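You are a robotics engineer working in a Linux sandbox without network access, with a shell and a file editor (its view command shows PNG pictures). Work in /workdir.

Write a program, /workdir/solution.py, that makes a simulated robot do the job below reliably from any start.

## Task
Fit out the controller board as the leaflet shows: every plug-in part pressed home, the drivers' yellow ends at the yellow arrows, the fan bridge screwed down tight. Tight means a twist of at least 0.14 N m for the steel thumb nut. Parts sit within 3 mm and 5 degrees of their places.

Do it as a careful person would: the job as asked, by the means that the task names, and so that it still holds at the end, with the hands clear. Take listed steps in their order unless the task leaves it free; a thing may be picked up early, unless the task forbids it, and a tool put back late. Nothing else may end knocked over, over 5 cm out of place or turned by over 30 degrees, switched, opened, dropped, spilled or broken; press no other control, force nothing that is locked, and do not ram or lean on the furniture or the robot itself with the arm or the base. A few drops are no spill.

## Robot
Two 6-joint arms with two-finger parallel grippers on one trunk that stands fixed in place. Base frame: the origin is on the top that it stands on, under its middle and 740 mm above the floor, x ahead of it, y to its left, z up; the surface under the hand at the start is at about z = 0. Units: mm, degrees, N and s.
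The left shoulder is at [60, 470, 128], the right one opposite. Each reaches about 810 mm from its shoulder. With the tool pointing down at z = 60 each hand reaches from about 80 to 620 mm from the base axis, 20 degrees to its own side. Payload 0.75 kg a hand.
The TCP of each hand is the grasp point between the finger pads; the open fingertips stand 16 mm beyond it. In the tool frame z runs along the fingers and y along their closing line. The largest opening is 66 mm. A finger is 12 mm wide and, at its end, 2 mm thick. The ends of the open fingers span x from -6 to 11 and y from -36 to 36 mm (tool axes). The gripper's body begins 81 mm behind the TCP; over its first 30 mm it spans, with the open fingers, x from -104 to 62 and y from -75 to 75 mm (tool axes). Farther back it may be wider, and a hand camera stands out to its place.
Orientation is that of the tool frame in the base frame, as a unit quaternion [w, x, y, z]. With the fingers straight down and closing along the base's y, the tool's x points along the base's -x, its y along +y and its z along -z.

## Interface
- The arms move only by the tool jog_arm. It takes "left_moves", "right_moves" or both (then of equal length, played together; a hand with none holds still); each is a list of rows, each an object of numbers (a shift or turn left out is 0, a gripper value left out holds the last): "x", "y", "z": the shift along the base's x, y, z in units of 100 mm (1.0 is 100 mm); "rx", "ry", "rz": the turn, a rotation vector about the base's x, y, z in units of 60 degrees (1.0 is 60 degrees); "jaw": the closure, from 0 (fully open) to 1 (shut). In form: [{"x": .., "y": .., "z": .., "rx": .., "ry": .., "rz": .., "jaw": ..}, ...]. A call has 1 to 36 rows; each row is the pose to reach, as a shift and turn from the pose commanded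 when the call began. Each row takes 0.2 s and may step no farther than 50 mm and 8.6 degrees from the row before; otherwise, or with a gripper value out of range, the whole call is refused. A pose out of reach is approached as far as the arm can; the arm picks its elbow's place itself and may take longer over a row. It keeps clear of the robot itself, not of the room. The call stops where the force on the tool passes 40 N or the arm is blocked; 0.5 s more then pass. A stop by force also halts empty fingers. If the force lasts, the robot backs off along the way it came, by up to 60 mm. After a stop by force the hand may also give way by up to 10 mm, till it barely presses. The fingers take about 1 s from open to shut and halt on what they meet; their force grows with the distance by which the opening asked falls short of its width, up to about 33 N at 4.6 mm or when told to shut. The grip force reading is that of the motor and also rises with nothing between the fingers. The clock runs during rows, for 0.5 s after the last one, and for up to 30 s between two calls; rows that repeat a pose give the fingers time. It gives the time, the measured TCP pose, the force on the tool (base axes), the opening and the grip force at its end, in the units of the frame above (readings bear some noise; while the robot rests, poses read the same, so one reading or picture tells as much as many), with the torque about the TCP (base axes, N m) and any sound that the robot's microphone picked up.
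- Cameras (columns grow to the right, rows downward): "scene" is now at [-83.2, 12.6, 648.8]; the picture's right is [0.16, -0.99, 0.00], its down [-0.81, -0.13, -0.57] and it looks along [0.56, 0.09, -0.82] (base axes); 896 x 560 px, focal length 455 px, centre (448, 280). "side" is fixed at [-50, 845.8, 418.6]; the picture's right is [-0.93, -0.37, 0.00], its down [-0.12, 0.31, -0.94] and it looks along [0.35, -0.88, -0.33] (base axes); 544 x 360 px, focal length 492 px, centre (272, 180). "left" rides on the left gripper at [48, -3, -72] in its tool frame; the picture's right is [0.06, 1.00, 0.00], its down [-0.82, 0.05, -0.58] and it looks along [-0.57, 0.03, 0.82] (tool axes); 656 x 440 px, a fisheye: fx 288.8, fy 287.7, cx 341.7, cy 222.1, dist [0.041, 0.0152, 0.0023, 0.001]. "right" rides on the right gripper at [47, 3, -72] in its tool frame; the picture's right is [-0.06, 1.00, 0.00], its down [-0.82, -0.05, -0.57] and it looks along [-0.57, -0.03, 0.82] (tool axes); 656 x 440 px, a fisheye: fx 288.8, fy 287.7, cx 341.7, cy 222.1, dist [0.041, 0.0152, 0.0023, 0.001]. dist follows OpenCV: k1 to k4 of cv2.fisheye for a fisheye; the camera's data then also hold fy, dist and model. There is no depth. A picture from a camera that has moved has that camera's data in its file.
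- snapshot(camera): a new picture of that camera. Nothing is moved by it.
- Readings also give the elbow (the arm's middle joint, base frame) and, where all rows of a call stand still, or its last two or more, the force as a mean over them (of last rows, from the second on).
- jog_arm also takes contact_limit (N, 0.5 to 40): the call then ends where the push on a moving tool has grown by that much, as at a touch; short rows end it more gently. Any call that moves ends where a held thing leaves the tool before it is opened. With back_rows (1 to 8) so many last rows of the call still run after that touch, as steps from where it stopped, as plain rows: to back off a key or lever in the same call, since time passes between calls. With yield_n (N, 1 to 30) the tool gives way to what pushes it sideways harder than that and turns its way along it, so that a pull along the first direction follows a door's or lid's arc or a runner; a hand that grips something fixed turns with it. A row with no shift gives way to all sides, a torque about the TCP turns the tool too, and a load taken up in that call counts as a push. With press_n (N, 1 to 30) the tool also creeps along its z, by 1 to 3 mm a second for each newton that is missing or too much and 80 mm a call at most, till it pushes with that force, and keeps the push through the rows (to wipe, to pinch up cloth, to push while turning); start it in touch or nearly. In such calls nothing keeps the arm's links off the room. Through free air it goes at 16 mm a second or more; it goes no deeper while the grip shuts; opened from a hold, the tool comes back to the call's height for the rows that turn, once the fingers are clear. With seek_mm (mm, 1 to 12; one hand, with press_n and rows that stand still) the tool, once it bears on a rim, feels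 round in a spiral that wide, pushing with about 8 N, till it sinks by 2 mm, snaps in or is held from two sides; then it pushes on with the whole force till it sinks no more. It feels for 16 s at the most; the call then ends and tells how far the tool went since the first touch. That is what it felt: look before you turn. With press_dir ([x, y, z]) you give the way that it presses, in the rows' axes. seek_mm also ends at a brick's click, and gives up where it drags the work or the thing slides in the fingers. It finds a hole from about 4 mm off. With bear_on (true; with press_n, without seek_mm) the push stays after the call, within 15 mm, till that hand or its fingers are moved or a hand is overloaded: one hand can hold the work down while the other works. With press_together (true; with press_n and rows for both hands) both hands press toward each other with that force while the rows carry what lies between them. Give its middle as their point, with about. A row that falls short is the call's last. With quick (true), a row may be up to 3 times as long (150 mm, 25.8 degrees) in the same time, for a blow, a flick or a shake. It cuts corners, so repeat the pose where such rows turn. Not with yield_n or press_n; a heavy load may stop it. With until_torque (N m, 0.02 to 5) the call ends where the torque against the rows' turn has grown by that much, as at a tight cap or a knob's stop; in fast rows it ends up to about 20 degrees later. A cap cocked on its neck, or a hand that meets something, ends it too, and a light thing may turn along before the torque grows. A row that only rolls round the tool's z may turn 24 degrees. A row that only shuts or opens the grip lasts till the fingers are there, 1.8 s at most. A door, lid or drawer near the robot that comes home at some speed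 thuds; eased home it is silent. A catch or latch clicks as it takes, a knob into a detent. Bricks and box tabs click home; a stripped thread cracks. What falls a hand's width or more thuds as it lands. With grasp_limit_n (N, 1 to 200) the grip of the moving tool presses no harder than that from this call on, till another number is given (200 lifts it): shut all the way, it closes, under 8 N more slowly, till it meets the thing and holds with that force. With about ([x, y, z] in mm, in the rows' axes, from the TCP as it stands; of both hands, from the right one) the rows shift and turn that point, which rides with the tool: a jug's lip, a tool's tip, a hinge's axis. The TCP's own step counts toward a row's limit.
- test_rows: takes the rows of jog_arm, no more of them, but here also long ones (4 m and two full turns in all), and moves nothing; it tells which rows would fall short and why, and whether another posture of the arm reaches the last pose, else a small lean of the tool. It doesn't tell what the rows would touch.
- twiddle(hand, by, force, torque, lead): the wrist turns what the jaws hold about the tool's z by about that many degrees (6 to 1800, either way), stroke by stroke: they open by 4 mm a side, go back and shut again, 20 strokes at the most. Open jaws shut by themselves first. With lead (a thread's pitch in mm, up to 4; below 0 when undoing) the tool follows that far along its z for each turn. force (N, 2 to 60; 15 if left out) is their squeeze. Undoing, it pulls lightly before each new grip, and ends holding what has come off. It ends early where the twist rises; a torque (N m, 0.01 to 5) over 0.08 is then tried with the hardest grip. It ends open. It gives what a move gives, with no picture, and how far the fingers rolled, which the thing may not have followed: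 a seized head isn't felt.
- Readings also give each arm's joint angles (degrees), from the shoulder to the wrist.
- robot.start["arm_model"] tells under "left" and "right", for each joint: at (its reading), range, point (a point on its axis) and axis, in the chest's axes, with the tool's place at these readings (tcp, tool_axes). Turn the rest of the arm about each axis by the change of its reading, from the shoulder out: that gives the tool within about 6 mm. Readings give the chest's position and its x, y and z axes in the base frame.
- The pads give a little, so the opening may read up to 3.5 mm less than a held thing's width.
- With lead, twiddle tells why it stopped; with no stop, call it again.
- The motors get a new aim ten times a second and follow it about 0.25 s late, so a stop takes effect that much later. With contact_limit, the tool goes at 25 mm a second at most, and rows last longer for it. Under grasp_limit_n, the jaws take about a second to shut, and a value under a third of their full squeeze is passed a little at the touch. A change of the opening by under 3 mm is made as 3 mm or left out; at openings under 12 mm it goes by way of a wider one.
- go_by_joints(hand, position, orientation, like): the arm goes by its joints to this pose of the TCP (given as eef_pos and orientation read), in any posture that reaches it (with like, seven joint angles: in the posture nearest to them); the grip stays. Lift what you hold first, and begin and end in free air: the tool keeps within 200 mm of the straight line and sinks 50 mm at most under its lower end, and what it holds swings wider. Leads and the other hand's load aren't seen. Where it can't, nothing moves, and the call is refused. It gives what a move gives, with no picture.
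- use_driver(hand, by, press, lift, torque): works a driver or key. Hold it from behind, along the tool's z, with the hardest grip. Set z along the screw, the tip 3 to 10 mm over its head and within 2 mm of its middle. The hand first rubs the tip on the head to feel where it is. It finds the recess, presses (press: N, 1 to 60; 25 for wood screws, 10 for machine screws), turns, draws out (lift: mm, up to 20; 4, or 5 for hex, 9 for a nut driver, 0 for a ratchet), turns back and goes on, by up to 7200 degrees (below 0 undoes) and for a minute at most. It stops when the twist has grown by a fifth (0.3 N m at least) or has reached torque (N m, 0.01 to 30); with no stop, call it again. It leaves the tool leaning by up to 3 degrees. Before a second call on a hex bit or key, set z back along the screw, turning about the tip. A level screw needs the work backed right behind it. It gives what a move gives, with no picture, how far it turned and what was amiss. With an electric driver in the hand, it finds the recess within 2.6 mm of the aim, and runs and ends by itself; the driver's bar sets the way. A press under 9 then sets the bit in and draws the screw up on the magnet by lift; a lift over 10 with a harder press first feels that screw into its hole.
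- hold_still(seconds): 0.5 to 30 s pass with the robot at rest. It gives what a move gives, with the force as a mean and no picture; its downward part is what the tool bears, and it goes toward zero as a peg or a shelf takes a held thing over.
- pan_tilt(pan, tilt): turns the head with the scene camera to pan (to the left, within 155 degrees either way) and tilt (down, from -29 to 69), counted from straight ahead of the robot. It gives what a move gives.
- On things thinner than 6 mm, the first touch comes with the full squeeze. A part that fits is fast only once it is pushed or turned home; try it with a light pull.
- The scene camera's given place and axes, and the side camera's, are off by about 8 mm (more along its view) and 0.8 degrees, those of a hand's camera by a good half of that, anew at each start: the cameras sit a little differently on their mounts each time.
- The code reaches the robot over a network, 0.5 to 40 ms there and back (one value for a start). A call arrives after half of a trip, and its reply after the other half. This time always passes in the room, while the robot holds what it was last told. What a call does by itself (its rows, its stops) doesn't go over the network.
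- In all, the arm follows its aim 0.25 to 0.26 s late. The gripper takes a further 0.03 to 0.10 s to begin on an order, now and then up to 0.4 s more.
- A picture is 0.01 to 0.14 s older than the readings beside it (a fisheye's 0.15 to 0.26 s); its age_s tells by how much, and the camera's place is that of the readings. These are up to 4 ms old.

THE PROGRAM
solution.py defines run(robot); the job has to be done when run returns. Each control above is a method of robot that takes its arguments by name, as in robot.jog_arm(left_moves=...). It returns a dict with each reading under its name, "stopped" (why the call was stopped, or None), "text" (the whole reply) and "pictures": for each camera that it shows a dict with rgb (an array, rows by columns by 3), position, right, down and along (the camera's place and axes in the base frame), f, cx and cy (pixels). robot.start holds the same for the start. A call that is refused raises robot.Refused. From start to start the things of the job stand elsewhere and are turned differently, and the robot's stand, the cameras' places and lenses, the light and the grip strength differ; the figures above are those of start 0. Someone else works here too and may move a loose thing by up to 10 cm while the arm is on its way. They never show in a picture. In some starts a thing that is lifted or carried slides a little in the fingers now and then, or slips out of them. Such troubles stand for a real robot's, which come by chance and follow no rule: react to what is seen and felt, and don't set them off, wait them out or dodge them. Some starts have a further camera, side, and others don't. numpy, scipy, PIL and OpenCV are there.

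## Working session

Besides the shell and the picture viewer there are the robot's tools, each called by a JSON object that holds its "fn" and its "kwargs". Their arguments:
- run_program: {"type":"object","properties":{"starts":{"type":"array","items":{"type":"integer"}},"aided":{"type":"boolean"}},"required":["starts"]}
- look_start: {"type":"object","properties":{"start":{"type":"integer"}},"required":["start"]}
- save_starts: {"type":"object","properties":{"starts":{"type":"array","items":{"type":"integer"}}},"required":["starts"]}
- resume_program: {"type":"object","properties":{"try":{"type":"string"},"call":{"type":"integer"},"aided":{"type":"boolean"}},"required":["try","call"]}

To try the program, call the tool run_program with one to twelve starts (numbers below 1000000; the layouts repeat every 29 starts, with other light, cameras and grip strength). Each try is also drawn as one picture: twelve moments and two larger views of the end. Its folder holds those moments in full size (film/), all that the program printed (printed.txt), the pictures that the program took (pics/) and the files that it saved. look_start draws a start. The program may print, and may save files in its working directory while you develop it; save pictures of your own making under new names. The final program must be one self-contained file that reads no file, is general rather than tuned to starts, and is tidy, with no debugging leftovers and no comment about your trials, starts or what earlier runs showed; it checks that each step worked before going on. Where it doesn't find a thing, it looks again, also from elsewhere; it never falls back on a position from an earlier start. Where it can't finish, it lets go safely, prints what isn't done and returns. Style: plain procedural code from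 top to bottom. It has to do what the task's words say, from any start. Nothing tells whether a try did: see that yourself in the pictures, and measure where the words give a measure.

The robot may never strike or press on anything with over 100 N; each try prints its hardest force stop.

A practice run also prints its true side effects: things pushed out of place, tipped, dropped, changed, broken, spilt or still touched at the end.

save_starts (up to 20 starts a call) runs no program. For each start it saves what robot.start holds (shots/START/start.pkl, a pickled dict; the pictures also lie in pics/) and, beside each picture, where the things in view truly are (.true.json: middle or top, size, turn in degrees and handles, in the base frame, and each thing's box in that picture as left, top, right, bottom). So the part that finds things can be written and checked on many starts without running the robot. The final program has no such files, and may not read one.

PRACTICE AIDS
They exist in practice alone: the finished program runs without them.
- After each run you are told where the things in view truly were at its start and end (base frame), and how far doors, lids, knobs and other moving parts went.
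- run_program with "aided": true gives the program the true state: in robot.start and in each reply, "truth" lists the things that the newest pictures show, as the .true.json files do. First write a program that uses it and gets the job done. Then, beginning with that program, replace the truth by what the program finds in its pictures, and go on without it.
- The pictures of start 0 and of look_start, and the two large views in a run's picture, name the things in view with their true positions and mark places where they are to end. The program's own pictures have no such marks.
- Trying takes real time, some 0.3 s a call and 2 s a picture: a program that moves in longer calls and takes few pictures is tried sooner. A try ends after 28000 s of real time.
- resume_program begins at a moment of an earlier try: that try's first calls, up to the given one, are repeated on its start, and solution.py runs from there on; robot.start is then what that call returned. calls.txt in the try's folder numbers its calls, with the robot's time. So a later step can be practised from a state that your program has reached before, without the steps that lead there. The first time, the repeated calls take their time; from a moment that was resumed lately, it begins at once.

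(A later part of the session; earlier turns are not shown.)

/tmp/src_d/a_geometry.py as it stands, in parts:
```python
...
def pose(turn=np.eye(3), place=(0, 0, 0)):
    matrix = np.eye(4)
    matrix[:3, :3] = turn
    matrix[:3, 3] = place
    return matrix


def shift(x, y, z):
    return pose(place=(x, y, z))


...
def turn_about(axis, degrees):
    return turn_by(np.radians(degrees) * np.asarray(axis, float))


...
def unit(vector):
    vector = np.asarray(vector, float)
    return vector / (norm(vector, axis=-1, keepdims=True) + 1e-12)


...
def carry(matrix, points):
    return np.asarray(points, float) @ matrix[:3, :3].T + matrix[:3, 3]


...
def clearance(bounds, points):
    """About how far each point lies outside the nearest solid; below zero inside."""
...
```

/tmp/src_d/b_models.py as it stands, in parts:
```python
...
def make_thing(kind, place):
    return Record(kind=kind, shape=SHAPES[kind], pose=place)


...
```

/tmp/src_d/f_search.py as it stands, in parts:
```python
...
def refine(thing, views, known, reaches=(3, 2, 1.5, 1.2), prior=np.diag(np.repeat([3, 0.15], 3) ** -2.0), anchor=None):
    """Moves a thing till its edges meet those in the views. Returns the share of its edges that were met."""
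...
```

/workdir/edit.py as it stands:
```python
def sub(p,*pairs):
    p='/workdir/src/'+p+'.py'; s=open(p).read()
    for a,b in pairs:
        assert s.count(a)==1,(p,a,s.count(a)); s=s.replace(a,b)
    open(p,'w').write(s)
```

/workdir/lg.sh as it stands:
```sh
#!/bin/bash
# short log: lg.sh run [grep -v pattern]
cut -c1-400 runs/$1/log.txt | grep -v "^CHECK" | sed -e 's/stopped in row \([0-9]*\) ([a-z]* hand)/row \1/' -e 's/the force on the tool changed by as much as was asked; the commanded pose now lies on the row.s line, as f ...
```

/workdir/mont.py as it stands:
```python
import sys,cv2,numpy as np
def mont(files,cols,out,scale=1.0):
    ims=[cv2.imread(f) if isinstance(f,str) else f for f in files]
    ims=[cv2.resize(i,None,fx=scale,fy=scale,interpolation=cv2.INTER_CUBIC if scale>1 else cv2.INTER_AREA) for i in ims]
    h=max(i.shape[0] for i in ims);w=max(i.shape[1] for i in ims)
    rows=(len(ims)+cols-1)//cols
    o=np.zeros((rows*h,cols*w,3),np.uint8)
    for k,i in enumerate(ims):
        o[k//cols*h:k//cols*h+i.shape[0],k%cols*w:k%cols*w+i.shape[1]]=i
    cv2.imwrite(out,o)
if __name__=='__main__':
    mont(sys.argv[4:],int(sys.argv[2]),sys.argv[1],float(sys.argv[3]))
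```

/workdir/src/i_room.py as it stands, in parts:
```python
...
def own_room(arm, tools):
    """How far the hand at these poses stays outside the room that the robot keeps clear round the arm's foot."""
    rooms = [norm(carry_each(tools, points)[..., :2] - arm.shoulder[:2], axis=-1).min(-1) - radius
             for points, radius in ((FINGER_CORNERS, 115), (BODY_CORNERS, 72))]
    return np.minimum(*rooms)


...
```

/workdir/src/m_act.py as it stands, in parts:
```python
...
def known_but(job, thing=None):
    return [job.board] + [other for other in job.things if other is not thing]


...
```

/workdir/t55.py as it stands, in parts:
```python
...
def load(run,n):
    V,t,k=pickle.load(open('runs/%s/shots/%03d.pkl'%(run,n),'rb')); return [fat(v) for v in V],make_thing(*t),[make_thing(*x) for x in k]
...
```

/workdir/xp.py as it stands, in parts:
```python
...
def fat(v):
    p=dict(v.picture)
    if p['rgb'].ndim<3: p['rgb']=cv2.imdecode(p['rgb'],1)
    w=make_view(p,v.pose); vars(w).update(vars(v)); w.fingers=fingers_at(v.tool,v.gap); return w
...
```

```bash
cd /workdir; cat dev.py | cut -c1-200; cat build.py; cat > t76.py <<'EOF'
from xp import *
for st,run in (('26','034_start26'),('63','035_start63')):
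    job,m=pickle.load(open('runs/032_start%s/ck/%d.pkl'%(st,{'26':85,'63':86}[st]),'rb')); holder=m['holder']; arm=job.arms[m['hand']]; t=m['thing']
    print('depth in holder',clearance(holder.shape.bulk,carry(inverse(holder.pose)@t.pose,t.shape.edges.points)).min())
    for name,f in (('before','runs/032_start%s/shots/003.pkl'%st),('after','runs/%s/shots/001.pkl'%run)):
        V=[fat(v) for v in pickle.load(open(f,'rb'))[0]]
        known=known_but(job,holder)
        out=[]
        for up,far in ((0,0),(9,9),(9,4),(9,0)):
            c=t.pose[:3,3]*[1,1,0]; d=holder.pose[:3,3]*[1,1,0]-c; L=norm(d)+60
            g=shift(*(c+up*Z))@pose(turn_about(unit(np.cross(Z,d)),np.degrees((up-far)/L)))@shift(*-c)@holder.pose
            h=make_thing(holder.kind,g); met=refine(h,V,known,(6,4,3,2,1.5,1.2),FREE if up else ON_THE_MAT)
            out.append('%.2f z%.1f'%(met,(h.pose@inverse(holder.pose)@t.pose)[2,3]-t.pose[2,3]))
        print(st,name,out)
EOF
timeout 200 python3 t76.py
```

```text
import os,sys,glob,pickle,time
os.environ['OPENBLAS_NUM_THREADS']='1'
for _f in sorted(glob.glob('/workdir/src/*.py')): exec(compile(open(_f).read(),_f,'exec'))
from mont import mont
np.set_printoptions(precision=2,suppress=True,linewidth=200)
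def bgr(a): return np.ascontiguousarray(np.clip(a,0,255).astype(np.uint8)[...,::-1])
def ortho(v,x0,x1,y0,y1,z,s,T=np.eye(4),img=None):
    A,B=np.meshgrid(x0+(np.arange(int((x1-x0)*s))+.5)/s,y1-(np.arange(int((y1-y0)*s))+.5)/s)
    uv=pixels_of(v,carry(T,np.stack([A,B,np.full_like(A,z)],-1))).astype(np.float32)
    return cv2.remap(v.sharp if img is None else img,uv,None,cv2.INTER_CUBIC)
def old_views(name):
    L=pickle.load(open(f'/workdir/data/{name}.pkl','rb')); V=[]
    for kind,h,r,cmd in L:
        if kind=='snap':
            p=r['pictures'][h]; R=r['readings']
            T=pose(Rotation.from_matrix(np.array([p['right'],p['down'],p['along']]).T).as_matrix(),p['position'])
            v=Record(image=p['rgb'].astype(np.float32),lens=Record(focal=np.array([p['f'],p.get('fy',p['f'])]),centre=np.array([p['cx'],p['cy']]),dist=p.get('dist')),pose=T.copy(),read=T,hand=h,aim=p.
            if h in('left','right'):
                w,x,y,z=R[h+'_orientation']; v.tool=pose(Rotation.from_quat([x,y,z,w]).as_matrix(),R[h+'_eef_pos']); v.q=np.array(R[h+'_joint angles'])[[0,1,3,4,5,6]]; v.gap=R[h+'_finger_gap']
            V.append(v)
    return L[0][2],V
def prep(v,fingers=()):
    v.image=v.image.astype(np.float32); m=mat_mask(v.image)>0; v.image=v.image*(PAINT_COLOURS[0]/np.median(v.image[m],0)).astype(np.float32); v.smooth=blur(v.image,0.6); v.sharp=blur(v.image,0.5)
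    h,w=v.image.shape[:2]; yy,xx=np.mgrid[:h,:w]
    val=(np.hypot(xx-v.lens.centre[0],yy-v.lens.centre[1])<322)&(xx>3)&(yy>3)&(xx<w-4)&(yy<h-4)
    v.fingers=list(fingers); v.grain=0.35
    if not fingers:
        f=cv2.morphologyEx((blur(v.image,1).max(2)<75).astype(np.uint8),cv2.MORPH_OPEN,np.ones((9,9)))
        n,lab=cv2.connectedComponents(f); keep=np.unique(lab[380:]); f=np.isin(lab,keep[keep>0]).astype(np.uint8); f[:135]=0
        val&=cv2.dilate(f,np.ones((15,15)))==0
    v.valid=val.astype(np.float32); return v
def overlay(v,things,others=(),centre=None,half=60,scale=4,gain=1.3,draw=True):
    if centre is None: c=np.array([328,220]); box=(0,0,656,440)
    else:
        c=pixels_of(v,np.array(centre,float)); box=(int(c[0]-half),int(c[1]-half),2*half,2*half)
    M=np.array([[scale,0,-scale*box[0]+(scale-1)/2],[0,scale,-scale*box[1]+(scale-1)/2]],float)
    im=bgr(cv2.warpAffine(v.sharp*gain,M,(int(box[2]*scale),int(box[3]*scale)),flags=cv2.INTER_CUBIC))
    for t in things if draw else []:
        e=visible_edges(v,t,[o for o in [*things,*others] if o is not t]); E=t.shape.edges
        d=E.tangents[e.index]*E.lengths[e.index,None]*0.3
        A=pixels_of(v,carry(t.pose,e.points-d))@M[:,:2].T+M[:,2]; B=pixels_of(v,carry(t.pose,e.points+d))@M[:,:2].T+M[:,2]
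        for a,b in zip(A,B): cv2.line(im,tuple((a*16).astype(int)),tuple((b*16).astype(int)),(255,0,255),1,cv2.LINE_AA,4)
    return im
def fit_dims(build,P,insts,spacing=3,sched=(4,3,2,2,1.5,1.5,1.2),fixed=(),cam=True,sig=2.0,pose_sig=None,quiet=False):
    "insts: Records with pose, views, others; fits dims P, poses, and (cam) each view's pose against its grid information"
    names=[k for k in P if k not in fixed]; P=dict(P); P0=dict(P)
    for reach in sched:
        sh=make_shape(build(Record(**P)),spacing); D=[]
        for k in names:
            Q=dict(P);Q[k]+=0.05; pl=planes_of([s for s in build(Record(**Q)) if s.role!='hull']).planes.astype(float)
            E=sh.edges; a=pl[E.solids[:,None],E.faces]; b=sh.seen.planes[E.solids[:,None],E.faces].astype(float)
            g=lambda p:p[...,3]-np.einsum('nfk,nk->nf',p[...,:3],E.points)
            A=np.concatenate([b[...,:3],E.tangents[:,None]],1)
            D.append(np.linalg.solve(A,np.c_[(g(a)-g(b))/0.05,np.zeros(len(A))][...,None])[...,0])
        D=np.array(D).reshape(len(names),len(sh.edges.points),3); n=len(names); N=n+6*len(insts)
        H=np.zeros((N,N)); g=np.zeros(N); st=[]; back=[]
        H[:n,:n]+=np.eye(n)/sig**2; g[:n]+=np.array([P0[k]-P[k] for k in names])/sig**2
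        for i,t in enumerate(insts):
            t.shape=sh; sl=slice(n+6*i,n+6*i+6)
            if not hasattr(t,'pose0'): t.pose0=t.pose.copy()
            ps=np.array(getattr(t,'sig',pose_sig if pose_sig is not None else [10,10,10,.3,.3,.3]),float)
            H[sl,sl]+=np.diag(1/ps**2); g[sl]+=step_between(t.pose,t.pose0)/ps**2
            for v in t.views:
                e=visible_edges(v,t,t.others)
                if len(e.index)<5: continue
                m,w,J=edge_terms(v,t.pose,e,reach); w=w*tapered(m,reach*1.1)/0.5**2
                A=np.zeros((len(m),N)); A[:,sl]=J; A[:,:n]=np.einsum('pnk,nk->np',D[:,e.index]@t.pose[:3,:3].T,J[:,:3])
                H+=A.T@(A*w[:,None]); g+=A.T@(w*m); st.append(np.c_[m,w])
                if cam:
                    if not hasattr(v,'pose0'): v.pose0=v.pose.copy()
                    C=-np.c_[J[:,:3],J[:,3:]+np.cross(t.pose[:3,3]-v.pose[:3,3],J[:,:3])]
                    Hc=C.T@(C*w[:,None])+v.H; gc=C.T@(w*m)+v.H@step_between(v.pose,v.pose0); B=A.T@(C*w[:,None])
                    H-=B@np.linalg.solve(Hc,B.T); g-=B@np.linalg.solve(Hc,gc); back.append((v,Hc,gc,B))
        x=np.linalg.solve(H,g)
        for k,d in zip(names,x): P[k]+=d
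        for i,t in enumerate(insts): t.pose=nudged(t.pose,x[n+6*i:n+6*i+6])
        for v,Hc,gc,B in back: v.pose=nudged(v.pose,np.linalg.solve(Hc,gc-B.T@x))
    st=np.concatenate(st); sd=np.sqrt(np.diag(inverse(H)))
    if not quiet:
        print('n',len(st),'rms %.2f'%np.sqrt(np.average(st[:,0]**2,weights=st[:,1])),'within.7: %.2f'%np.mean((np.abs(st[:,0])<.7)&(st[:,1]>0.1)))
        print(', '.join('%s=%.2f'%(k,P[k])+('(%.1f)'%s if s>0.08 else '') for k,s in zip(names,sd)))
    sh=make_shape(build(Record(**P)),spacing)
    for t in insts: t.shape=sh
    return P

KIND={'stepper driver':'driver','grey relay':'relay','steel thumb nut':'nut','green terminal plug':'green plug','orange terminal plug':'orange plug','black terminal plug':'black plug','red fuse':'red 
import signal,json
def watchdog(seconds):
    def stop(*a): raise SystemExit('watchdog')
    signal.signal(signal.SIGALRM,stop); signal.alarm(seconds)
watchdog(900)
def load_pic(f):
    p=json.load(open(f[:-3]+'json')); p['rgb']=cv2.imread(f)[...,::-1].copy(); return p
import glob,re,sys,ast
text=''.join(open(f).read() for f in sorted(glob.glob('/workdir/src/*.py')))
lines=[l for l in text.split('\n') if not l.rstrip().endswith('# dev')]
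text='\n'.join(lines).rstrip()+'\n'
ast.parse(text)
open(sys.argv[1] if len(sys.argv)>1 else '/workdir/solution.py','w').write(text)
print(len(lines),'lines; longest',max(map(len,lines)))
for i,l in enumerate(lines):
    if re.search(r'\b(log|check|probe|checkpoint|sounds|deg|txt|open|pickle)\(',l): print('LEFTOVER',i+1,l)
depth in holder -3.0207891
26 before ['0.74 z-0.2', '0.29 z3.5', '0.57 z0.9', '0.57 z1.0']
26 after ['0.23 z0.4', '0.72 z8.7', '0.72 z8.7', '0.72 z8.7']
depth in holder -3.672371
63 before ['0.60 z0.1', '0.18 z10.7', '0.26 z12.6', '0.58 z0.6']
63 after ['0.28 z-0.2', '0.53 z10.2', '0.50 z9.8', '0.36 z11.0']
```

```bash
cd /workdir; python3 - <<'EOF'
from edit import sub
sub('i_room',('''    """How much room an arm has at these poses, in degrees to a joint's limit or mm to its own foot."""''','''    """How much room an arm has at these poses: the degrees to a joint's limit, or less near its own foot."""'''),
('2 * own_room(arm, tools))','1 + own_room(arm, tools) / 2)'))
EOF
python3 build_dev.py 3200; cp -r src /tmp/src_e
```

```text
(no output)
```

{"fn": "run_program", "kwargs": {"starts": [30,31,32,33,35,36,37,38,39,40,41,42], "aided": true}}

```text
start 30: the program ran to its end; ended at 2734 s after 1918 calls; force stops 0; side effects: none; picture: runs/038_start30/film.png
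truly, at the start (base frame, mm): fan bridge middle [422.0, 173.0, 23.0], turned 85.0 degrees; stepper driver middle [316.0, 340.0, 14.0], turned -158.0 degrees; stepper driver middle [97.0, 223.0, 12.0], turned 127.0 degrees; stepper driver middle [395.0, 363.0, 12.0], turned -7.0 degrees; stepper driver middle [344.0, 292.0, 12.0], turned -91.0 degrees; red fuse middle [423.0, 31.0, 3.0], turned -165.0 degrees; blue fuse middle [164.0, 169.0, 3.0], turned 81.0 degrees; grey relay middle [408.0, -65.0, 8.0], turned -76.0 degrees; memory stick middle [268.0, -34.0, 28.0], turned -90.0 degrees; green terminal plug middle [312.0, 56.0, 6.0], turned -74.0 degrees; orange terminal plug middle [244.0, 20.0, 12.0], turned -7.0 degrees; black terminal plug middle [368.0, 23.0, 11.0], turned -94.0 degrees; steel thumb nut middle [476.0, 336.0, 7.0], turned -36.0 degrees; steel thumb nut middle [277.0, 300.0, 13.0], turned 25.0 degrees; red scrap tray middle [295.0, 472.0, 12.0], turned -90.0 degrees; driver holder middle [290.0, 348.0, 6.0], turned -90.0 degrees
truly, at the end (base frame, mm): fan bridge middle [322.0, 170.0, 59.0], turned 90.0 degrees; stepper driver middle [321.0, 218.0, 27.0], turned -90.0 degrees; stepper driver middle [321.0, 122.0, 27.0], turned -90.0 degrees; stepper driver middle [321.0, 186.0, 28.0], turned -89.0 degrees; red fuse middle [279.0, 240.0, 25.0], turned 90.0 degrees; blue fuse middle [279.0, 196.0, 25.0], turned -90.0 degrees; grey relay middle [280.0, 148.0, 31.0], turned -91.0 degrees; memory stick middle [279.0, 100.0, 35.0], turned -90.0 degrees; green terminal plug middle [241.0, 225.0, 25.0], turned 89.0 degrees; orange terminal plug middle [241.0, 170.0, 25.0], turned 91.0 degrees; black terminal plug middle [241.0, 115.0, 25.0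], turned -89.0 degrees; steel thumb nut middle [321.0, 250.0, 61.0], turned -73.0 degrees; steel thumb nut middle [321.0, 90.0, 60.0], turned -22.0 degrees; driver holder middle [290.0, 348.0, 6.0], turned -90.0 degrees; red scrap tray middle [295.0, 472.0, 12.0], turned -90.0 degrees; motor pinion middle [280.0, 595.0, 60.0], turned to 0.0 degrees (shut 0.0, open 360.0)
truly, parts that move: motor pinion turns from 0 (shut) to 360 (open) degrees: 0 at the start, 0 to 0 on the way, 0 at the end
The board is fitted out.

start 31: the program ran to its end; ended at 2472 s after 1691 calls; force stops 1, the hardest at 41 N; side effects: none; picture: runs/038_start31/film.png
truly, at the start (base frame, mm): fan bridge middle [421.0, 161.0, 23.0], turned -90.0 degrees; stepper driver middle [240.0, 371.0, 18.0], turned -91.0 degrees; stepper driver middle [239.0, 319.0, 18.0], turned -91.0 degrees; stepper driver middle [290.0, 370.0, 18.0], turned -91.0 degrees; stepper driver middle [333.0, 351.0, 10.0], turned -1.0 degrees; red fuse middle [120.0, 204.0, 3.0], turned 81.0 degrees; blue fuse middle [362.0, 110.0, 3.0], turned 84.0 degrees; grey relay middle [445.0, 7.0, 8.0], turned 161.0 degrees; memory stick middle [208.0, -58.0, 28.0], turned -77.0 degrees; green terminal plug middle [337.0, 19.0, 6.0], turned -109.0 degrees; orange terminal plug middle [183.0, -29.0, 12.0], turned 147.0 degrees; black terminal plug middle [333.0, 59.0, 5.0], turned 140.0 degrees; steel thumb nut middle [361.0, 253.0, 7.0], turned 51.0 degrees; steel thumb nut middle [403.0, 301.0, 7.0], turned 65.0 degrees; driver holder middle [240.0, 345.0, 6.0], turned -91.0 degrees; red scrap tray middle [295.0, 472.0, 12.0], turned -90.0 degrees
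truly, at the end (base frame, mm): fan bridge middle [321.0, 170.0, 59.0], turned -90.0 degrees; stepper driver middle [321.0, 186.0, 27.0], turned -90.0 degrees; stepper driver middle [321.0, 154.0, 28.0], turned -90.0 degrees; stepper driver middle [321.0, 218.0, 27.0], turned -90.0 degrees; stepper driver middle [321.0, 122.0, 28.0], turned -90.0 degrees; red fuse middle [279.0, 240.0, 25.0], turned -90.0 degrees; blue fuse middle [279.0, 196.0, 25.0], turned -90.0 degrees; grey relay middle [279.0, 149.0, 39.0], turned 90.0 degrees; memory stick middle [279.0, 100.0, 35.0], turned -90.0 degrees; green terminal plug middle [241.0, 225.0, 25.0], turned 90.0 degrees; orange terminal plug middle [241.0, 170.0, 25.0], turned 90.0 degrees; black terminal plug middle [241.0, 115.0, 25.0], turned 91.0 degrees; steel thumb nut middle [321.0, 90.0, 60.0], turned 113.0 degrees; steel thumb nut middle [321.0, 250.0, 61.0], turned 144.0 degrees; red scrap tray middle [295.0, 472.0, 12.0], turned -90.0 degrees; driver holder middle [239.0, 345.0, 6.0], turned -91.0 degrees
The board is fitted out.

start 32: the program ran to its end; ended at 2490 s after 1723 calls; force stops 0; side effects: none; picture: runs/038_start32/film.png
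truly, at the start (base frame, mm): fan bridge middle [443.0, 157.0, 23.0], turned -82.0 degrees; stepper driver middle [290.0, 374.0, 18.0], turned -90.0 degrees; stepper driver middle [299.0, 289.0, 10.0], turned -99.0 degrees; stepper driver middle [340.0, 374.0, 18.0], turned -90.0 degrees; stepper driver middle [486.0, 304.0, 12.0], turned -42.0 degrees; red fuse middle [366.0, 197.0, 3.0], turned 78.0 degrees; blue fuse middle [243.0, -64.0, 5.0], turned 21.0 degrees; grey relay middle [167.0, 233.0, 8.0], turned -173.0 degrees; memory stick middle [169.0, -55.0, 28.0], turned -74.0 degrees; green terminal plug middle [97.0, -21.0, 12.0], turned 92.0 degrees; orange terminal plug middle [217.0, -17.0, 12.0], turned -175.0 degrees; black terminal plug middle [246.0, 36.0, 11.0], turned -77.0 degrees; steel thumb nut middle [369.0, 240.0, 7.0], turned 40.0 degrees; steel thumb nut middle [89.0, 272.0, 7.0], turned 99.0 degrees; black thumb nut middle [280.0, 630.0, 94.0], turned -90.0 degrees; extruder cover middle [280.0, 620.0, 84.0], turned -90.0 degrees
truly, at the end (base frame, mm): fan bridge middle [321.0, 169.0, 59.0], turned -90.0 degrees; stepper driver middle [321.0, 186.0, 28.0], turned -90.0 degrees; stepper driver middle [321.0, 154.0, 27.0], turned -90.0 degrees; stepper driver middle [321.0, 218.0, 28.0], turned -90.0 degrees; stepper driver middle [321.0, 122.0, 27.0], turned -90.0 degrees; red fuse middle [279.0, 240.0, 25.0], turned -90.0 degrees; blue fuse middle [279.0, 196.0, 25.0], turned 90.0 degrees; grey relay middle [279.0, 148.0, 31.0], turned -90.0 degrees; memory stick middle [279.0, 100.0, 35.0], turned -91.0 degrees; green terminal plug middle [241.0, 225.0, 25.0], turned -89.0 degrees; orange terminal plug middle [241.0, 170.0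, 25.0], turned 90.0 degrees; black terminal plug middle [241.0, 115.0, 25.0], turned 89.0 degrees; steel thumb nut middle [321.0, 250.0, 61.0], turned -155.0 degrees; steel thumb nut middle [321.0, 90.0, 60.0], turned 109.0 degrees; driver holder middle [290.0, 348.0, 6.0], turned -90.0 degrees; red scrap tray middle [295.0, 472.0, 12.0], turned -90.0 degrees
The board is fitted out.

start 33: the program ran to its end; ended at 2636 s after 1876 calls; force stops 0; side effects: none; picture: runs/038_start33/film.png
truly, at the start (base frame, mm): fan bridge middle [399.0, 69.0, 19.0], turned 99.0 degrees; stepper driver middle [300.0, 348.0, 14.0], turned -92.0 degrees; stepper driver middle [247.0, 300.0, 14.0], turned 170.0 degrees; stepper driver middle [381.0, 362.0, 12.0], turned -22.0 degrees; stepper driver middle [419.0, 312.0, 12.0], turned 87.0 degrees; red fuse middle [146.0, 330.0, 3.0], turned 146.0 degrees; blue fuse middle [182.0, 218.0, 3.0], turned 121.0 degrees; grey relay middle [223.0, 51.0, 9.0], turned 179.0 degrees; memory stick middle [268.0, -34.0, 28.0], turned -90.0 degrees; green terminal plug middle [318.0, 56.0, 7.0], turned 9.0 degrees; orange terminal plug middle [300.0, -65.0, 10.0], turned 28.0 degrees; black terminal plug middle [414.0, -52.0, 5.0], turned 13.0 degrees; steel thumb nut middle [74.0, 254.0, 7.0], turned -135.0 degrees; steel thumb nut middle [124.0, 125.0, 7.0], turned 44.0 degrees; driver holder middle [290.0, 348.0, 6.0], turned -90.0 degrees; yellow towel middle [247.0, -194.0, 19.0], its own corners [[304.0, -247.0, 1.0], [344.0, -173.0, 1.0], [125.0, -161.0, 1.0], [178.0, -324.0, 1.0]], 27% lying open
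truly, at the end (base frame, mm): fan bridge middle [322.0, 170.0, 59.0], turned 90.0 degrees; stepper driver middle [321.0, 186.0, 27.0], turned -90.0 degrees; stepper driver middle [321.0, 218.0, 27.0], turned -90.0 degrees; stepper driver middle [321.0, 122.0, 27.0], turned -90.0 degrees; stepper driver middle [321.0, 154.0, 27.0], turned -90.0 degrees; red fuse middle [279.0, 240.0, 25.0], turned -90.0 degrees; blue fuse middle [279.0, 196.0, 25.0], turned -90.0 degrees; grey relay middle [279.0, 148.0, 31.0], turned 91.0 degrees; memory stick middle [279.0, 100.0, 35.0], turned -91.0 degrees; green terminal plug middle [241.0, 225.0, 25.0], turned 91.0 degrees; orange terminal plug middle [241.0, 170.0, 25.0], turned -91.0 degrees; black terminal plug middle [241.0, 115.0, 25.0], turned -88.0 degrees; steel thumb nut middle [321.0, 90.0, 60.0], turned -147.0 degrees; steel thumb nut middle [321.0, 250.0, 61.0], turned -42.0 degrees; driver holder middle [290.0, 348.0, 6.0], turned -90.0 degrees; red scrap tray middle [295.0, 472.0, 12.0], turned -90.0 degrees
The board is fitted out.

start 35: the program ran to its end; ended at 2573 s after 1790 calls; force stops 0; side effects: none; picture: runs/038_start35/film.png
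truly, at the start (base frame, mm): fan bridge middle [397.0, 148.0, 22.0], turned -110.0 degrees; stepper driver middle [202.0, 389.0, 13.0], turned -162.0 degrees; stepper driver middle [165.0, 205.0, 12.0], turned 179.0 degrees; stepper driver middle [356.0, 352.0, 14.0], turned -162.0 degrees; stepper driver middle [374.0, 292.0, 11.0], turned -85.0 degrees; red fuse middle [417.0, -91.0, 3.0], turned -101.0 degrees; blue fuse middle [200.0, -84.0, 3.0], turned -177.0 degrees; grey relay middle [155.0, 53.0, 8.0], turned 176.0 degrees; memory stick middle [268.0, -34.0, 28.0], turned -90.0 degrees; green terminal plug middle [302.0, 55.0, 6.0], turned -105.0 degrees; orange terminal plug middle [266.0, -81.0, 6.0], turned -128.0 degrees; black terminal plug middle [348.0, -39.0, 11.0], turned 102.0 degrees; steel thumb nut middle [145.0, 188.0, 7.0], turned -176.0 degrees; steel thumb nut middle [107.0, 44.0, 7.0], turned 75.0 degrees; driver holder middle [290.0, 348.0, 6.0], turned -90.0 degrees; red scrap tray middle [295.0, 472.0, 12.0], turned -90.0 degrees
truly, at the end (base frame, mm): fan bridge middle [322.0, 170.0, 59.0], turned -90.0 degrees; stepper driver middle [321.0, 154.0, 27.0], turned -90.0 degrees; stepper driver middle [321.0, 122.0, 27.0], turned -90.0 degrees; stepper driver middle [321.0, 218.0, 27.0], turned -90.0 degrees; stepper driver middle [321.0, 186.0, 27.0], turned -90.0 degrees; red fuse middle [279.0, 240.0, 25.0], turned -90.0 degrees; blue fuse middle [279.0, 196.0, 25.0], turned 90.0 degrees; grey relay middle [279.0, 148.0, 31.0], turned -89.0 degrees; memory stick middle [279.0, 100.0, 35.0], turned -89.0 degrees; green terminal plug middle [241.0, 225.0, 25.0], turned 90.0 degrees; orange terminal plug middle [241.0, 170.0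, 25.0], turned 91.0 degrees; black terminal plug middle [241.0, 115.0, 25.0], turned -89.0 degrees; steel thumb nut middle [321.0, 250.0, 61.0], turned 108.0 degrees; steel thumb nut middle [321.0, 90.0, 60.0], turned 0.0 degrees; driver holder middle [290.0, 348.0, 6.0], turned -90.0 degrees; red scrap tray middle [295.0, 472.0, 12.0], turned -90.0 degrees
The board is fitted out.

start 36: the program ran to its end; ended at 2609 s after 1828 calls; force stops 0; side effects: none; picture: runs/038_start36/film.png
truly, at the start (base frame, mm): fan bridge middle [446.0, 249.0, 23.0], turned -96.0 degrees; stepper driver middle [330.0, 365.0, 14.0], turned -19.0 degrees; stepper driver middle [324.0, 296.0, 12.0], turned 35.0 degrees; stepper driver middle [390.0, 373.0, 12.0], turned 12.0 degrees; stepper driver middle [369.0, 268.0, 8.0], turned 179.0 degrees; red fuse middle [384.0, 202.0, 3.0], turned -17.0 degrees; blue fuse middle [146.0, 196.0, 3.0], turned 11.0 degrees; grey relay middle [431.0, -35.0, 8.0], turned 1.0 degrees; memory stick middle [268.0, -34.0, 28.0], turned -90.0 degrees; green terminal plug middle [315.0, 48.0, 10.0], turned 71.0 degrees; orange terminal plug middle [289.0, -93.0, 6.0], turned -63.0 degrees; black terminal plug middle [485.0, 7.0, 5.0], turned 12.0 degrees; steel thumb nut middle [368.0, 162.0, 11.0], turned 140.0 degrees; steel thumb nut middle [128.0, 70.0, 7.0], turned 26.0 degrees; driver holder middle [301.0, 353.0, 6.0], turned -87.0 degrees; yellow towel middle [247.0, -194.0, 19.0], its own corners [[304.0, -247.0, 1.0], [344.0, -173.0, 1.0], [125.0, -161.0, 1.0], [178.0, -324.0, 1.0]], 27% lying open
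truly, at the end (base frame, mm): fan bridge middle [321.0, 170.0, 59.0], turned -90.0 degrees; stepper driver middle [321.0, 186.0, 27.0], turned -90.0 degrees; stepper driver middle [321.0, 154.0, 28.0], turned -89.0 degrees; stepper driver middle [321.0, 218.0, 28.0], turned -90.0 degrees; stepper driver middle [321.0, 122.0, 27.0], turned -90.0 degrees; red fuse middle [279.0, 240.0, 25.0], turned -90.0 degrees; blue fuse middle [279.0, 196.0, 25.0], turned -90.0 degrees; grey relay middle [279.0, 148.0, 31.0], turned 91.0 degrees; memory stick middle [279.0, 100.0, 35.0], turned -91.0 degrees; green terminal plug middle [241.0, 225.0, 25.0], turned -89.0 degrees; orange terminal plug middle [241.0, 170.0, 25.0], turned -90.0 degrees; black terminal plug middle [241.0, 115.0, 25.0], turned -89.0 degrees; steel thumb nut middle [321.0, 250.0, 61.0], turned 99.0 degrees; steel thumb nut middle [321.0, 90.0, 60.0], turned -52.0 degrees; driver holder middle [301.0, 353.0, 6.0], turned -87.0 degrees; red scrap tray middle [295.0, 472.0, 12.0], turned -90.0 degrees
The board is fitted out.

start 37: the program ran to its end; ended at 2481 s after 1770 calls; force stops 0; side effects: none; picture: runs/038_start37/film.png
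truly, at the start (base frame, mm): fan bridge middle [404.0, 206.0, 22.0], turned 90.0 degrees; stepper driver middle [288.0, 364.0, 18.0], turned -99.0 degrees; stepper driver middle [218.0, 283.0, 8.0], turned 91.0 degrees; stepper driver middle [338.0, 356.0, 18.0], turned -99.0 degrees; stepper driver middle [373.0, 323.0, 12.0], turned -14.0 degrees; red fuse middle [115.0, -49.0, 3.0], turned -112.0 degrees; blue fuse middle [126.0, 114.0, 3.0], turned -155.0 degrees; grey relay middle [117.0, 186.0, 8.0], turned 112.0 degrees; memory stick middle [268.0, -34.0, 28.0], turned -90.0 degrees; green terminal plug middle [215.0, -3.0, 12.0], turned 125.0 degrees; orange terminal plug middle [284.0, -86.0, 6.0], turned 145.0 degrees; black terminal plug middle [359.0, 39.0, 11.0], turned 115.0 degrees; steel thumb nut middle [134.0, 296.0, 7.0], turned 168.0 degrees; steel thumb nut middle [192.0, 171.0, 8.0], turned 110.0 degrees; driver holder middle [284.0, 339.0, 6.0], turned -99.0 degrees; red scrap tray middle [295.0, 472.0, 12.0], turned -90.0 degrees
truly, at the end (base frame, mm): fan bridge middle [320.0, 170.0, 59.0], turned 90.0 degrees; stepper driver middle [321.0, 218.0, 27.0], turned -90.0 degrees; stepper driver middle [321.0, 122.0, 27.0], turned -89.0 degrees; stepper driver middle [321.0, 186.0, 27.0], turned -90.0 degrees; stepper driver middle [321.0, 154.0, 27.0], turned -90.0 degrees; red fuse middle [279.0, 240.0, 25.0], turned -90.0 degrees; blue fuse middle [279.0, 196.0, 25.0], turned -90.0 degrees; grey relay middle [279.0, 148.0, 31.0], turned 91.0 degrees; memory stick middle [279.0, 100.0, 35.0], turned -90.0 degrees; green terminal plug middle [241.0, 225.0, 25.0], turned 90.0 degrees; orange terminal plug middle [241.0, 170.0, 25.0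], turned 90.0 degrees; black terminal plug middle [241.0, 115.0, 25.0], turned 91.0 degrees; steel thumb nut middle [321.0, 90.0, 60.0], turned -172.0 degrees; steel thumb nut middle [321.0, 250.0, 61.0], turned 31.0 degrees; driver holder middle [284.0, 339.0, 6.0], turned -99.0 degrees; red scrap tray middle [295.0, 472.0, 12.0], turned -90.0 degrees
The board is fitted out.

start 38: the program ran to its end; ended at 2565 s after 1792 calls; force stops 0; side effects: none; picture: runs/038_start38/film.png
truly, at the start (base frame, mm): fan bridge middle [462.0, 158.0, 23.0], turned -85.0 degrees; stepper driver middle [290.0, 374.0, 18.0], turned -90.0 degrees; stepper driver middle [286.0, 287.0, 10.0], turned -90.0 degrees; stepper driver middle [365.0, 353.0, 14.0], turned -46.0 degrees; stepper driver middle [428.0, 303.0, 12.0], turned 12.0 degrees; red fuse middle [295.0, -25.0, 9.0], turned 85.0 degrees; blue fuse middle [481.0, -52.0, 3.0], turned -76.0 degrees; grey relay middle [375.0, 232.0, 8.0], turned -164.0 degrees; memory stick middle [275.0, -25.0, 28.0], turned -96.0 degrees; green terminal plug middle [345.0, 35.0, 12.0], turned 1.0 degrees; orange terminal plug middle [135.0, -76.0, 6.0], turned -134.0 degrees; black terminal plug middle [325.0, -97.0, 5.0], turned -164.0 degrees; steel thumb nut middle [140.0, 343.0, 7.0], turned 107.0 degrees; steel thumb nut middle [163.0, 289.0, 7.0], turned -104.0 degrees; plug holder middle [300.0, -2.0, 8.0], turned -96.0 degrees; yellow towel middle [247.0, -194.0, 19.0], its own corners [[304.0, -247.0, 1.0], [344.0, -173.0, 1.0], [125.0, -161.0, 1.0], [178.0, -324.0, 1.0]], 27% lying open
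truly, at the end (base frame, mm): fan bridge middle [322.0, 170.0, 59.0], turned 90.0 degrees; stepper driver middle [321.0, 218.0, 27.0], turned -90.0 degrees; stepper driver middle [321.0, 186.0, 27.0], turned -90.0 degrees; stepper driver middle [321.0, 154.0, 27.0], turned -90.0 degrees; stepper driver middle [321.0, 122.0, 27.0], turned -90.0 degrees; red fuse middle [279.0, 240.0, 25.0], turned -90.0 degrees; blue fuse middle [279.0, 196.0, 25.0], turned -90.0 degrees; grey relay middle [279.0, 148.0, 31.0], turned -89.0 degrees; memory stick middle [279.0, 100.0, 35.0], turned -90.0 degrees; green terminal plug middle [241.0, 225.0, 25.0], turned 91.0 degrees; orange terminal plug middle [241.0, 170.0, 25.0], turned 91.0 degrees; black terminal plug middle [241.0, 115.0, 25.0], turned 91.0 degrees; steel thumb nut middle [321.0, 90.0, 60.0], turned 96.0 degrees; steel thumb nut middle [321.0, 250.0, 61.0], turned -57.0 degrees; driver holder middle [290.0, 348.0, 6.0], turned -90.0 degrees; red scrap tray middle [295.0, 472.0, 12.0], turned -90.0 degrees
The board is fitted out.

start 39: the program ran to its end; ended at 2376 s after 1672 calls; force stops 0; side effects: none; picture: runs/038_start39/film.png
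truly, at the start (base frame, mm): fan bridge middle [381.0, 166.0, 14.0], turned -89.0 degrees; stepper driver middle [250.0, 360.0, 14.0], turned -116.0 degrees; stepper driver middle [258.0, 318.0, 14.0], turned -170.0 degrees; stepper driver middle [340.0, 374.0, 18.0], turned -90.0 degrees; stepper driver middle [361.0, 282.0, 8.0], turned 90.0 degrees; red fuse middle [75.0, 264.0, 3.0], turned 91.0 degrees; blue fuse middle [422.0, 6.0, 3.0], turned -95.0 degrees; grey relay middle [206.0, -13.0, 14.0], turned 21.0 degrees; memory stick middle [268.0, -34.0, 28.0], turned -90.0 degrees; green terminal plug middle [163.0, 46.0, 6.0], turned 115.0 degrees; orange terminal plug middle [109.0, 21.0, 6.0], turned -89.0 degrees; black terminal plug middle [319.0, -3.0, 11.0], turned -3.0 degrees; steel thumb nut middle [440.0, 279.0, 7.0], turned 101.0 degrees; steel thumb nut middle [124.0, 134.0, 7.0], turned -8.0 degrees; driver holder middle [290.0, 348.0, 6.0], turned -90.0 degrees; red scrap tray middle [295.0, 472.0, 12.0], turned -90.0 degrees
truly, at the end (base frame, mm): fan bridge middle [321.0, 169.0, 59.0], turned -90.0 degrees; stepper driver middle [321.0, 186.0, 27.0], turned -90.0 degrees; stepper driver middle [321.0, 154.0, 27.0], turned -90.0 degrees; stepper driver middle [321.0, 218.0, 27.0], turned -90.0 degrees; stepper driver middle [321.0, 122.0, 27.0], turned -90.0 degrees; red fuse middle [279.0, 240.0, 25.0], turned 90.0 degrees; blue fuse middle [279.0, 196.0, 25.0], turned -90.0 degrees; grey relay middle [279.0, 148.0, 31.0], turned 91.0 degrees; memory stick middle [279.0, 100.0, 35.0], turned 88.0 degrees; green terminal plug middle [241.0, 225.0, 25.0], turned -90.0 degrees; orange terminal plug middle [241.0, 170.0, 25.0], turned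 -90.0 degrees; black terminal plug middle [241.0, 115.0, 25.0], turned -88.0 degrees; steel thumb nut middle [321.0, 90.0, 60.0], turned -159.0 degrees; steel thumb nut middle [321.0, 250.0, 61.0], turned -92.0 degrees; driver holder middle [290.0, 348.0, 6.0], turned -90.0 degrees; red scrap tray middle [295.0, 472.0, 12.0], turned -90.0 degrees
The board is fitted out.

start 40: the program ran to its end; ended at 2450 s after 1714 calls; force stops 0; side effects: none; picture: runs/038_start40/film.png
truly, at the start (base frame, mm): fan bridge middle [423.0, 192.0, 23.0], turned -92.0 degrees; stepper driver middle [86.0, 278.0, 12.0], turned 112.0 degrees; stepper driver middle [228.0, 304.0, 14.0], turned -140.0 degrees; stepper driver middle [340.0, 374.0, 18.0], turned -90.0 degrees; stepper driver middle [340.0, 322.0, 18.0], turned -90.0 degrees; red fuse middle [235.0, 40.0, 3.0], turned 12.0 degrees; blue fuse middle [187.0, 89.0, 3.0], turned -61.0 degrees; grey relay middle [92.0, 181.0, 8.0], turned -4.0 degrees; memory stick middle [194.0, -69.0, 28.0], turned -96.0 degrees; green terminal plug middle [318.0, 46.0, 6.0], turned 13.0 degrees; orange terminal plug middle [238.0, -74.0, 18.0], turned -96.0 degrees; black terminal plug middle [385.0, 65.0, 5.0], turned -100.0 degrees; steel thumb nut middle [362.0, 129.0, 7.0], turned 178.0 degrees; steel thumb nut middle [102.0, 303.0, 7.0], turned -123.0 degrees; black thumb nut middle [280.0, 630.0, 94.0], turned -90.0 degrees; motor pinion middle [280.0, 595.0, 60.0], turned to 0.0 degrees (shut 0.0, open 360.0)
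truly, at the end (base frame, mm): fan bridge middle [320.0, 170.0, 59.0], turned -90.0 degrees; stepper driver middle [321.0, 122.0, 27.0], turned -90.0 degrees; stepper driver middle [321.0, 154.0, 27.0], turned -90.0 degrees; stepper driver middle [321.0, 186.0, 27.0], turned -90.0 degrees; stepper driver middle [321.0, 218.0, 27.0], turned -90.0 degrees; red fuse middle [279.0, 240.0, 25.0], turned 90.0 degrees; blue fuse middle [279.0, 196.0, 25.0], turned 90.0 degrees; grey relay middle [279.0, 148.0, 31.0], turned 88.0 degrees; memory stick middle [279.0, 100.0, 35.0], turned -91.0 degrees; green terminal plug middle [241.0, 225.0, 25.0], turned 89.0 degrees; orange terminal plug middle [241.0, 170.0, 25.0], turned 90.0 degrees; black terminal plug middle [241.0, 115.0, 25.0], turned -90.0 degrees; steel thumb nut middle [321.0, 250.0, 61.0], turned -83.0 degrees; steel thumb nut middle [321.0, 90.0, 60.0], turned 155.0 degrees; driver holder middle [290.0, 349.0, 6.0], turned -89.0 degrees; red scrap tray middle [295.0, 472.0, 12.0], turned -90.0 degrees
truly, parts that move: motor pinion turns from 0 (shut) to 360 (open) degrees: 0 at the start, 0 to 0 on the way, 0 at the end
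The board is fitted out.

start 41: the program ran to its end; ended at 2655 s after 1828 calls; force stops 0; side effects: none; picture: runs/038_start41/film.png
truly, at the start (base frame, mm): fan bridge middle [402.0, 143.0, 23.0], turned 118.0 degrees; stepper driver middle [296.0, 370.0, 18.0], turned -91.0 degrees; stepper driver middle [242.0, 296.0, 14.0], turned 51.0 degrees; stepper driver middle [346.0, 346.0, 14.0], turned -176.0 degrees; stepper driver middle [332.0, 292.0, 14.0], turned 157.0 degrees; red fuse middle [181.0, 71.0, 3.0], turned -86.0 degrees; blue fuse middle [209.0, -62.0, 5.0], turned 0.0 degrees; grey relay middle [92.0, 98.0, 8.0], turned -25.0 degrees; memory stick middle [268.0, -34.0, 28.0], turned -90.0 degrees; green terminal plug middle [243.0, -13.0, 12.0], turned 51.0 degrees; orange terminal plug middle [166.0, 13.0, 6.0], turned -42.0 degrees; black terminal plug middle [444.0, 10.0, 5.0], turned -105.0 degrees; steel thumb nut middle [398.0, 340.0, 9.0], turned -95.0 degrees; steel thumb nut middle [430.0, 294.0, 7.0], turned 158.0 degrees; plug holder middle [290.0, -8.0, 8.0], turned -90.0 degrees; yellow towel middle [247.0, -194.0, 19.0], its own corners [[304.0, -247.0, 1.0], [344.0, -173.0, 1.0], [125.0, -161.0, 1.0], [178.0, -324.0, 1.0]], 27% lying open
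truly, at the end (base frame, mm): fan bridge middle [321.0, 170.0, 59.0], turned 90.0 degrees; stepper driver middle [321.0, 218.0, 27.0], turned -90.0 degrees; stepper driver middle [321.0, 186.0, 27.0], turned -90.0 degrees; stepper driver middle [321.0, 122.0, 27.0], turned -90.0 degrees; stepper driver middle [321.0, 154.0, 28.0], turned -90.0 degrees; red fuse middle [279.0, 240.0, 25.0], turned 90.0 degrees; blue fuse middle [279.0, 196.0, 25.0], turned 90.0 degrees; grey relay middle [279.0, 148.0, 31.0], turned -89.0 degrees; memory stick middle [279.0, 100.0, 35.0], turned -91.0 degrees; green terminal plug middle [241.0, 225.0, 25.0], turned 91.0 degrees; orange terminal plug middle [241.0, 170.0, 25.0], turned -89.0 degrees; black terminal plug middle [241.0, 115.0, 25.0], turned -88.0 degrees; steel thumb nut middle [321.0, 90.0, 60.0], turned -175.0 degrees; steel thumb nut middle [321.0, 250.0, 61.0], turned -160.0 degrees; driver holder middle [297.0, 341.0, 6.0], turned -91.0 degrees; red scrap tray middle [295.0, 472.0, 12.0], turned -90.0 degrees
The board is fitted out.

start 42: the program ran to its end; ended at 2631 s after 1772 calls; force stops 1, the hardest at 40 N; side effects: none; picture: runs/038_start42/film.png
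truly, at the start (base frame, mm): fan bridge middle [444.0, 195.0, 23.0], turned -92.0 degrees; stepper driver middle [240.0, 380.0, 14.0], turned -142.0 degrees; stepper driver middle [237.0, 307.0, 14.0], turned 156.0 degrees; stepper driver middle [351.0, 374.0, 18.0], turned -89.0 degrees; stepper driver middle [395.0, 320.0, 11.0], turned 0.0 degrees; red fuse middle [456.0, 38.0, 3.0], turned 13.0 degrees; blue fuse middle [143.0, 169.0, 3.0], turned -164.0 degrees; grey relay middle [451.0, -20.0, 8.0], turned -143.0 degrees; memory stick middle [268.0, -34.0, 28.0], turned -90.0 degrees; green terminal plug middle [181.0, 81.0, 6.0], turned 102.0 degrees; orange terminal plug middle [239.0, -64.0, 10.0], turned -51.0 degrees; black terminal plug middle [357.0, 35.0, 11.0], turned 9.0 degrees; steel thumb nut middle [451.0, 327.0, 7.0], turned 104.0 degrees; steel thumb nut middle [95.0, 125.0, 7.0], turned -145.0 degrees; driver holder middle [301.0, 347.0, 6.0], turned -89.0 degrees; red scrap tray middle [295.0, 472.0, 12.0], turned -90.0 degrees
truly, at the end (base frame, mm): fan bridge middle [321.0, 169.0, 59.0], turned -90.0 degrees; stepper driver middle [321.0, 186.0, 27.0], turned -90.0 degrees; stepper driver middle [321.0, 154.0, 27.0], turned -90.0 degrees; stepper driver middle [321.0, 218.0, 27.0], turned -90.0 degrees; stepper driver middle [321.0, 122.0, 27.0], turned -90.0 degrees; red fuse middle [279.0, 240.0, 25.0], turned 90.0 degrees; blue fuse middle [279.0, 196.0, 25.0], turned -90.0 degrees; grey relay middle [279.0, 148.0, 31.0], turned -89.0 degrees; memory stick middle [280.0, 100.0, 35.0], turned -91.0 degrees; green terminal plug middle [241.0, 225.0, 25.0], turned -89.0 degrees; orange terminal plug middle [241.0, 170.0, 25.0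], turned 90.0 degrees; black terminal plug middle [241.0, 115.0, 25.0], turned 90.0 degrees; steel thumb nut middle [321.0, 90.0, 60.0], turned 50.0 degrees; steel thumb nut middle [321.0, 250.0, 61.0], turned -128.0 degrees; driver holder middle [300.0, 348.0, 6.0], turned -89.0 degrees; red scrap tray middle [295.0, 472.0, 12.0], turned -90.0 degrees
The board is fitted out.
```

```bash
cd /workdir; ./lg.sh 038_start31 "REFUSED" 190 | sed -n '/task 6 relay/,/task 7/p' | head -60; grep "review relay" runs/038_start31/log.txt; ./lg.sh 038_start39 "REFUSED\|push\|lined\|lower" 190 | sed -n '/task 7/,/task 8/p'
```

```text
976/695/93 === task 6 relay 
986/705/94 inspect relay trust 0.43 met 0.68 true [445.0, 7.0, 8.0] yaw 161.0 tilt 90, off [ 2.3 7.2 -0.4] tilt 90 #52
986/705/96 plan right worth 2.06 hold 0.99 margin 3.0 slant 15 width 23.0 up [-1. -0.01 -0. ] 
992/708/97 reach right 11 met 0.82 [ 0.2 0.3 -0.5 -0.3 -0.4 -0.1] fix [ 0.1 -0.4 -0. -0. 0.1 0.1] #53
996/712/97 reach right 0 met 0.73 [ 0.2 0.2 -0.3 -0.1 -0.4 -0.4] fix [ 0.4 -0.2 -0. 0.1 0. 0.1] #54
1008/720/97 at grip [-0.23 -0.55 -0.39] gap 32.0 F [0.3, -0.1, -1.1] 
1008/721/97 shut 22.0 of 23.0 
1019/725/98 meeting [280. -10. 115.] slants 55.0 19.0 worth 1.17 hold 1.00 
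1024/731/99 held right met 0.65 trust 0.31 gap 22.0 moved [-0.2 -0.1 -0. 0.2 1.8 0.3] true [279.0, -5.0, 134.0] yaw 51.0 tilt 160, off [ 2.2 -1.9 -7.7] tilt 18 #55
1024/732/99 reach left 11 met 0.65 [ 0.1 0.1 0.7 -0.3 -0.4 0.1] fix [ 0.1 0.7 0.2 -0.2 -0. 0.1] #56
1032/738/99 reach left 0 met 0.56 [ 0.3 -0. 1.2 -1. -0.5 0.1] fix [-0.2 0.6 0.1 -0.2 -0.1 0. ] #57
1038/742/99 at grip [-0.79 -0.19 0.63] gap 21.2 F [1.2, -1.9, -1.2] 
1039/743/99 shut 14.4 of 15.2 
1065/764/100 held left met 0.53 trust 0.11 gap 14.4 moved [-0.7 0.4 -0.4 -1.6 0.3 0.7] true [256.0, 18.0, 133.0] yaw 164.0 tilt 139, off [-1.1 -5.4 -6.7] tilt 40 #58
1065/764/100 goal slant 2 room 3.0 
1075/772/101 lined 11.9 [0.84 0.02 0.72] 0.1 deg fix [ 0.3 -0.5 0.3 -0. -0.1 -0. ] 
1082/778/101 lined 9.1 [ 0.02 0.84 -0.22] 0.2 deg fix [-0.4 -0.1 -0.2 -0.1 0.1 0. ] 
1084/779/101 lowered to 3.9 [-0.53 -0.2 4.88] F [0.2, 0.8, -0.1] 
1087/780/101 push 12 [-1.28 1.16 -0.01] F [ 2. -1.9 17. ] asked [ 0. 0. 12.] gap 14.4 
1090/781/101 push 22 [-0.38 0.6 -0.45] F [-3.5 1.3 18.8] asked [-2.62 2.44 22. ] gap 14.4 
1092/782/101 push 32 [-0.78 0.5 -0.74] F [ 4.2 1.2 26.3] asked [-0.13 1.89 32. ] gap 14.4 
1095/783/101 push 40 [-0.1 1.05 -0.96] F [-8.7 -0.7 31.4] asked [-4.11 1.33 40.04] gap 14.4 
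1098/784/101 push 43 [-0.88 0.55 -1.35] F [ 8.5 2. 32.1] asked [ 0.89 2.73 43.04] gap 14.4 
1099/786/101 pushed [ 0.01 1.31 -1.25] 
1103/790/101 left true [279.0, 149.0, 39.0] yaw 90.0 tilt 180, off [-0.3 -1.2 -8.6] tilt 0 
1112/799/102 inspect relay trust 0.11 met 0.73 true [279.0, 149.0, 39.0] yaw 90.0 tilt 180, off [-0.3 0.2 -8.6] tilt 0 #59
1112/800/102 SEAT relay felt 0.0 aside 1.4 up -0.0 turn 0.2 true [279.0, 149.0, 39.0] yaw 90.0 tilt 180, off [-0.3 0.2 -8.6] tilt 0 
1112/800/102 === task 7 memory stick 
1836/1321/173 review relay met 0.77 [ 1.4 -0.1  0.3] true [279.0, 149.0, 39.0] yaw 90.0 tilt 180, off [-0.4  0.2 -8.7] tilt 0 #104
2467/1687/193 review relay met 0.77 [ 1.4 -0.1  0.3] true [279.0, 149.0, 39.0] yaw 90.0 tilt 180, off [-0.3  0.2 -8.7] tilt 0 #128
1236/910/115 === task 7 memory stick 
1248/921/117 inspect memory stick trust 0.25 met 0.41 ok #71
1248/921/118 plan left worth 2.60 hold 1.00 margin 3.0 slant 1 width 8.0 up [-0.01 0.01 1. ] 
1257/926/118 reach left 11 met 0.35 [ 0.6 0.1 -0. 0.3 -1.2 0.6] fix [-0.2 -0. 0. 0. -0. 0. ] #72
1262/931/119 reach left 0 met 0.58 [ 0.6 0. 1.2 1.1 -0.8 0.6] fix [-0.1 -0.1 -0.1 0. 0. -0. ] #73
1268/935/119 at grip [-0.81 -0.02 1.62] gap 17.3 F [-1.4, 3.4, 0.7] 
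1269/936/119 shut 6.8 of 8.0 
1271/938/119 holder lying 0.59 hanging 0.27 rise 5.4 #74
1292/954/121 held left met 1.25 trust 0.36 gap 6.8 moved [-1.2 0.4 1.2 -0.6 0.3 -2.3] true [247.0, 23.0, 133.0] yaw 165.0 tilt 42, off [ 0.6 -0.7 -0.7] tilt 41 #75
1292/954/121 goal slant 0 room 3.0 
1314/970/121 nudged [ 0.23 -0.73 8.12] [1.6, -1.7, 9.7] 
1331/971/121 stop left None [4.5, -3.2, 11.7] 
1331/973/121 looked [ 0.31 -0.75 3.17] 
1346/982/122 left true [279.0, 100.0, 35.0] yaw 88.0 tilt 0, off [-0.4 -0.2 -1.3] tilt 0 
1354/991/123 inspect memory stick trust 0.51 met 1.32 ok #76
1354/992/123 SEAT memory stick felt 0.0 aside 0.2 up 0.1 turn 0.2 true [279.0, 100.0, 35.0] yaw 88.0 tilt 0, off [-0.3 -0.1 -1.2] tilt 0 
1354/992/123 === task 8 green plug 
```

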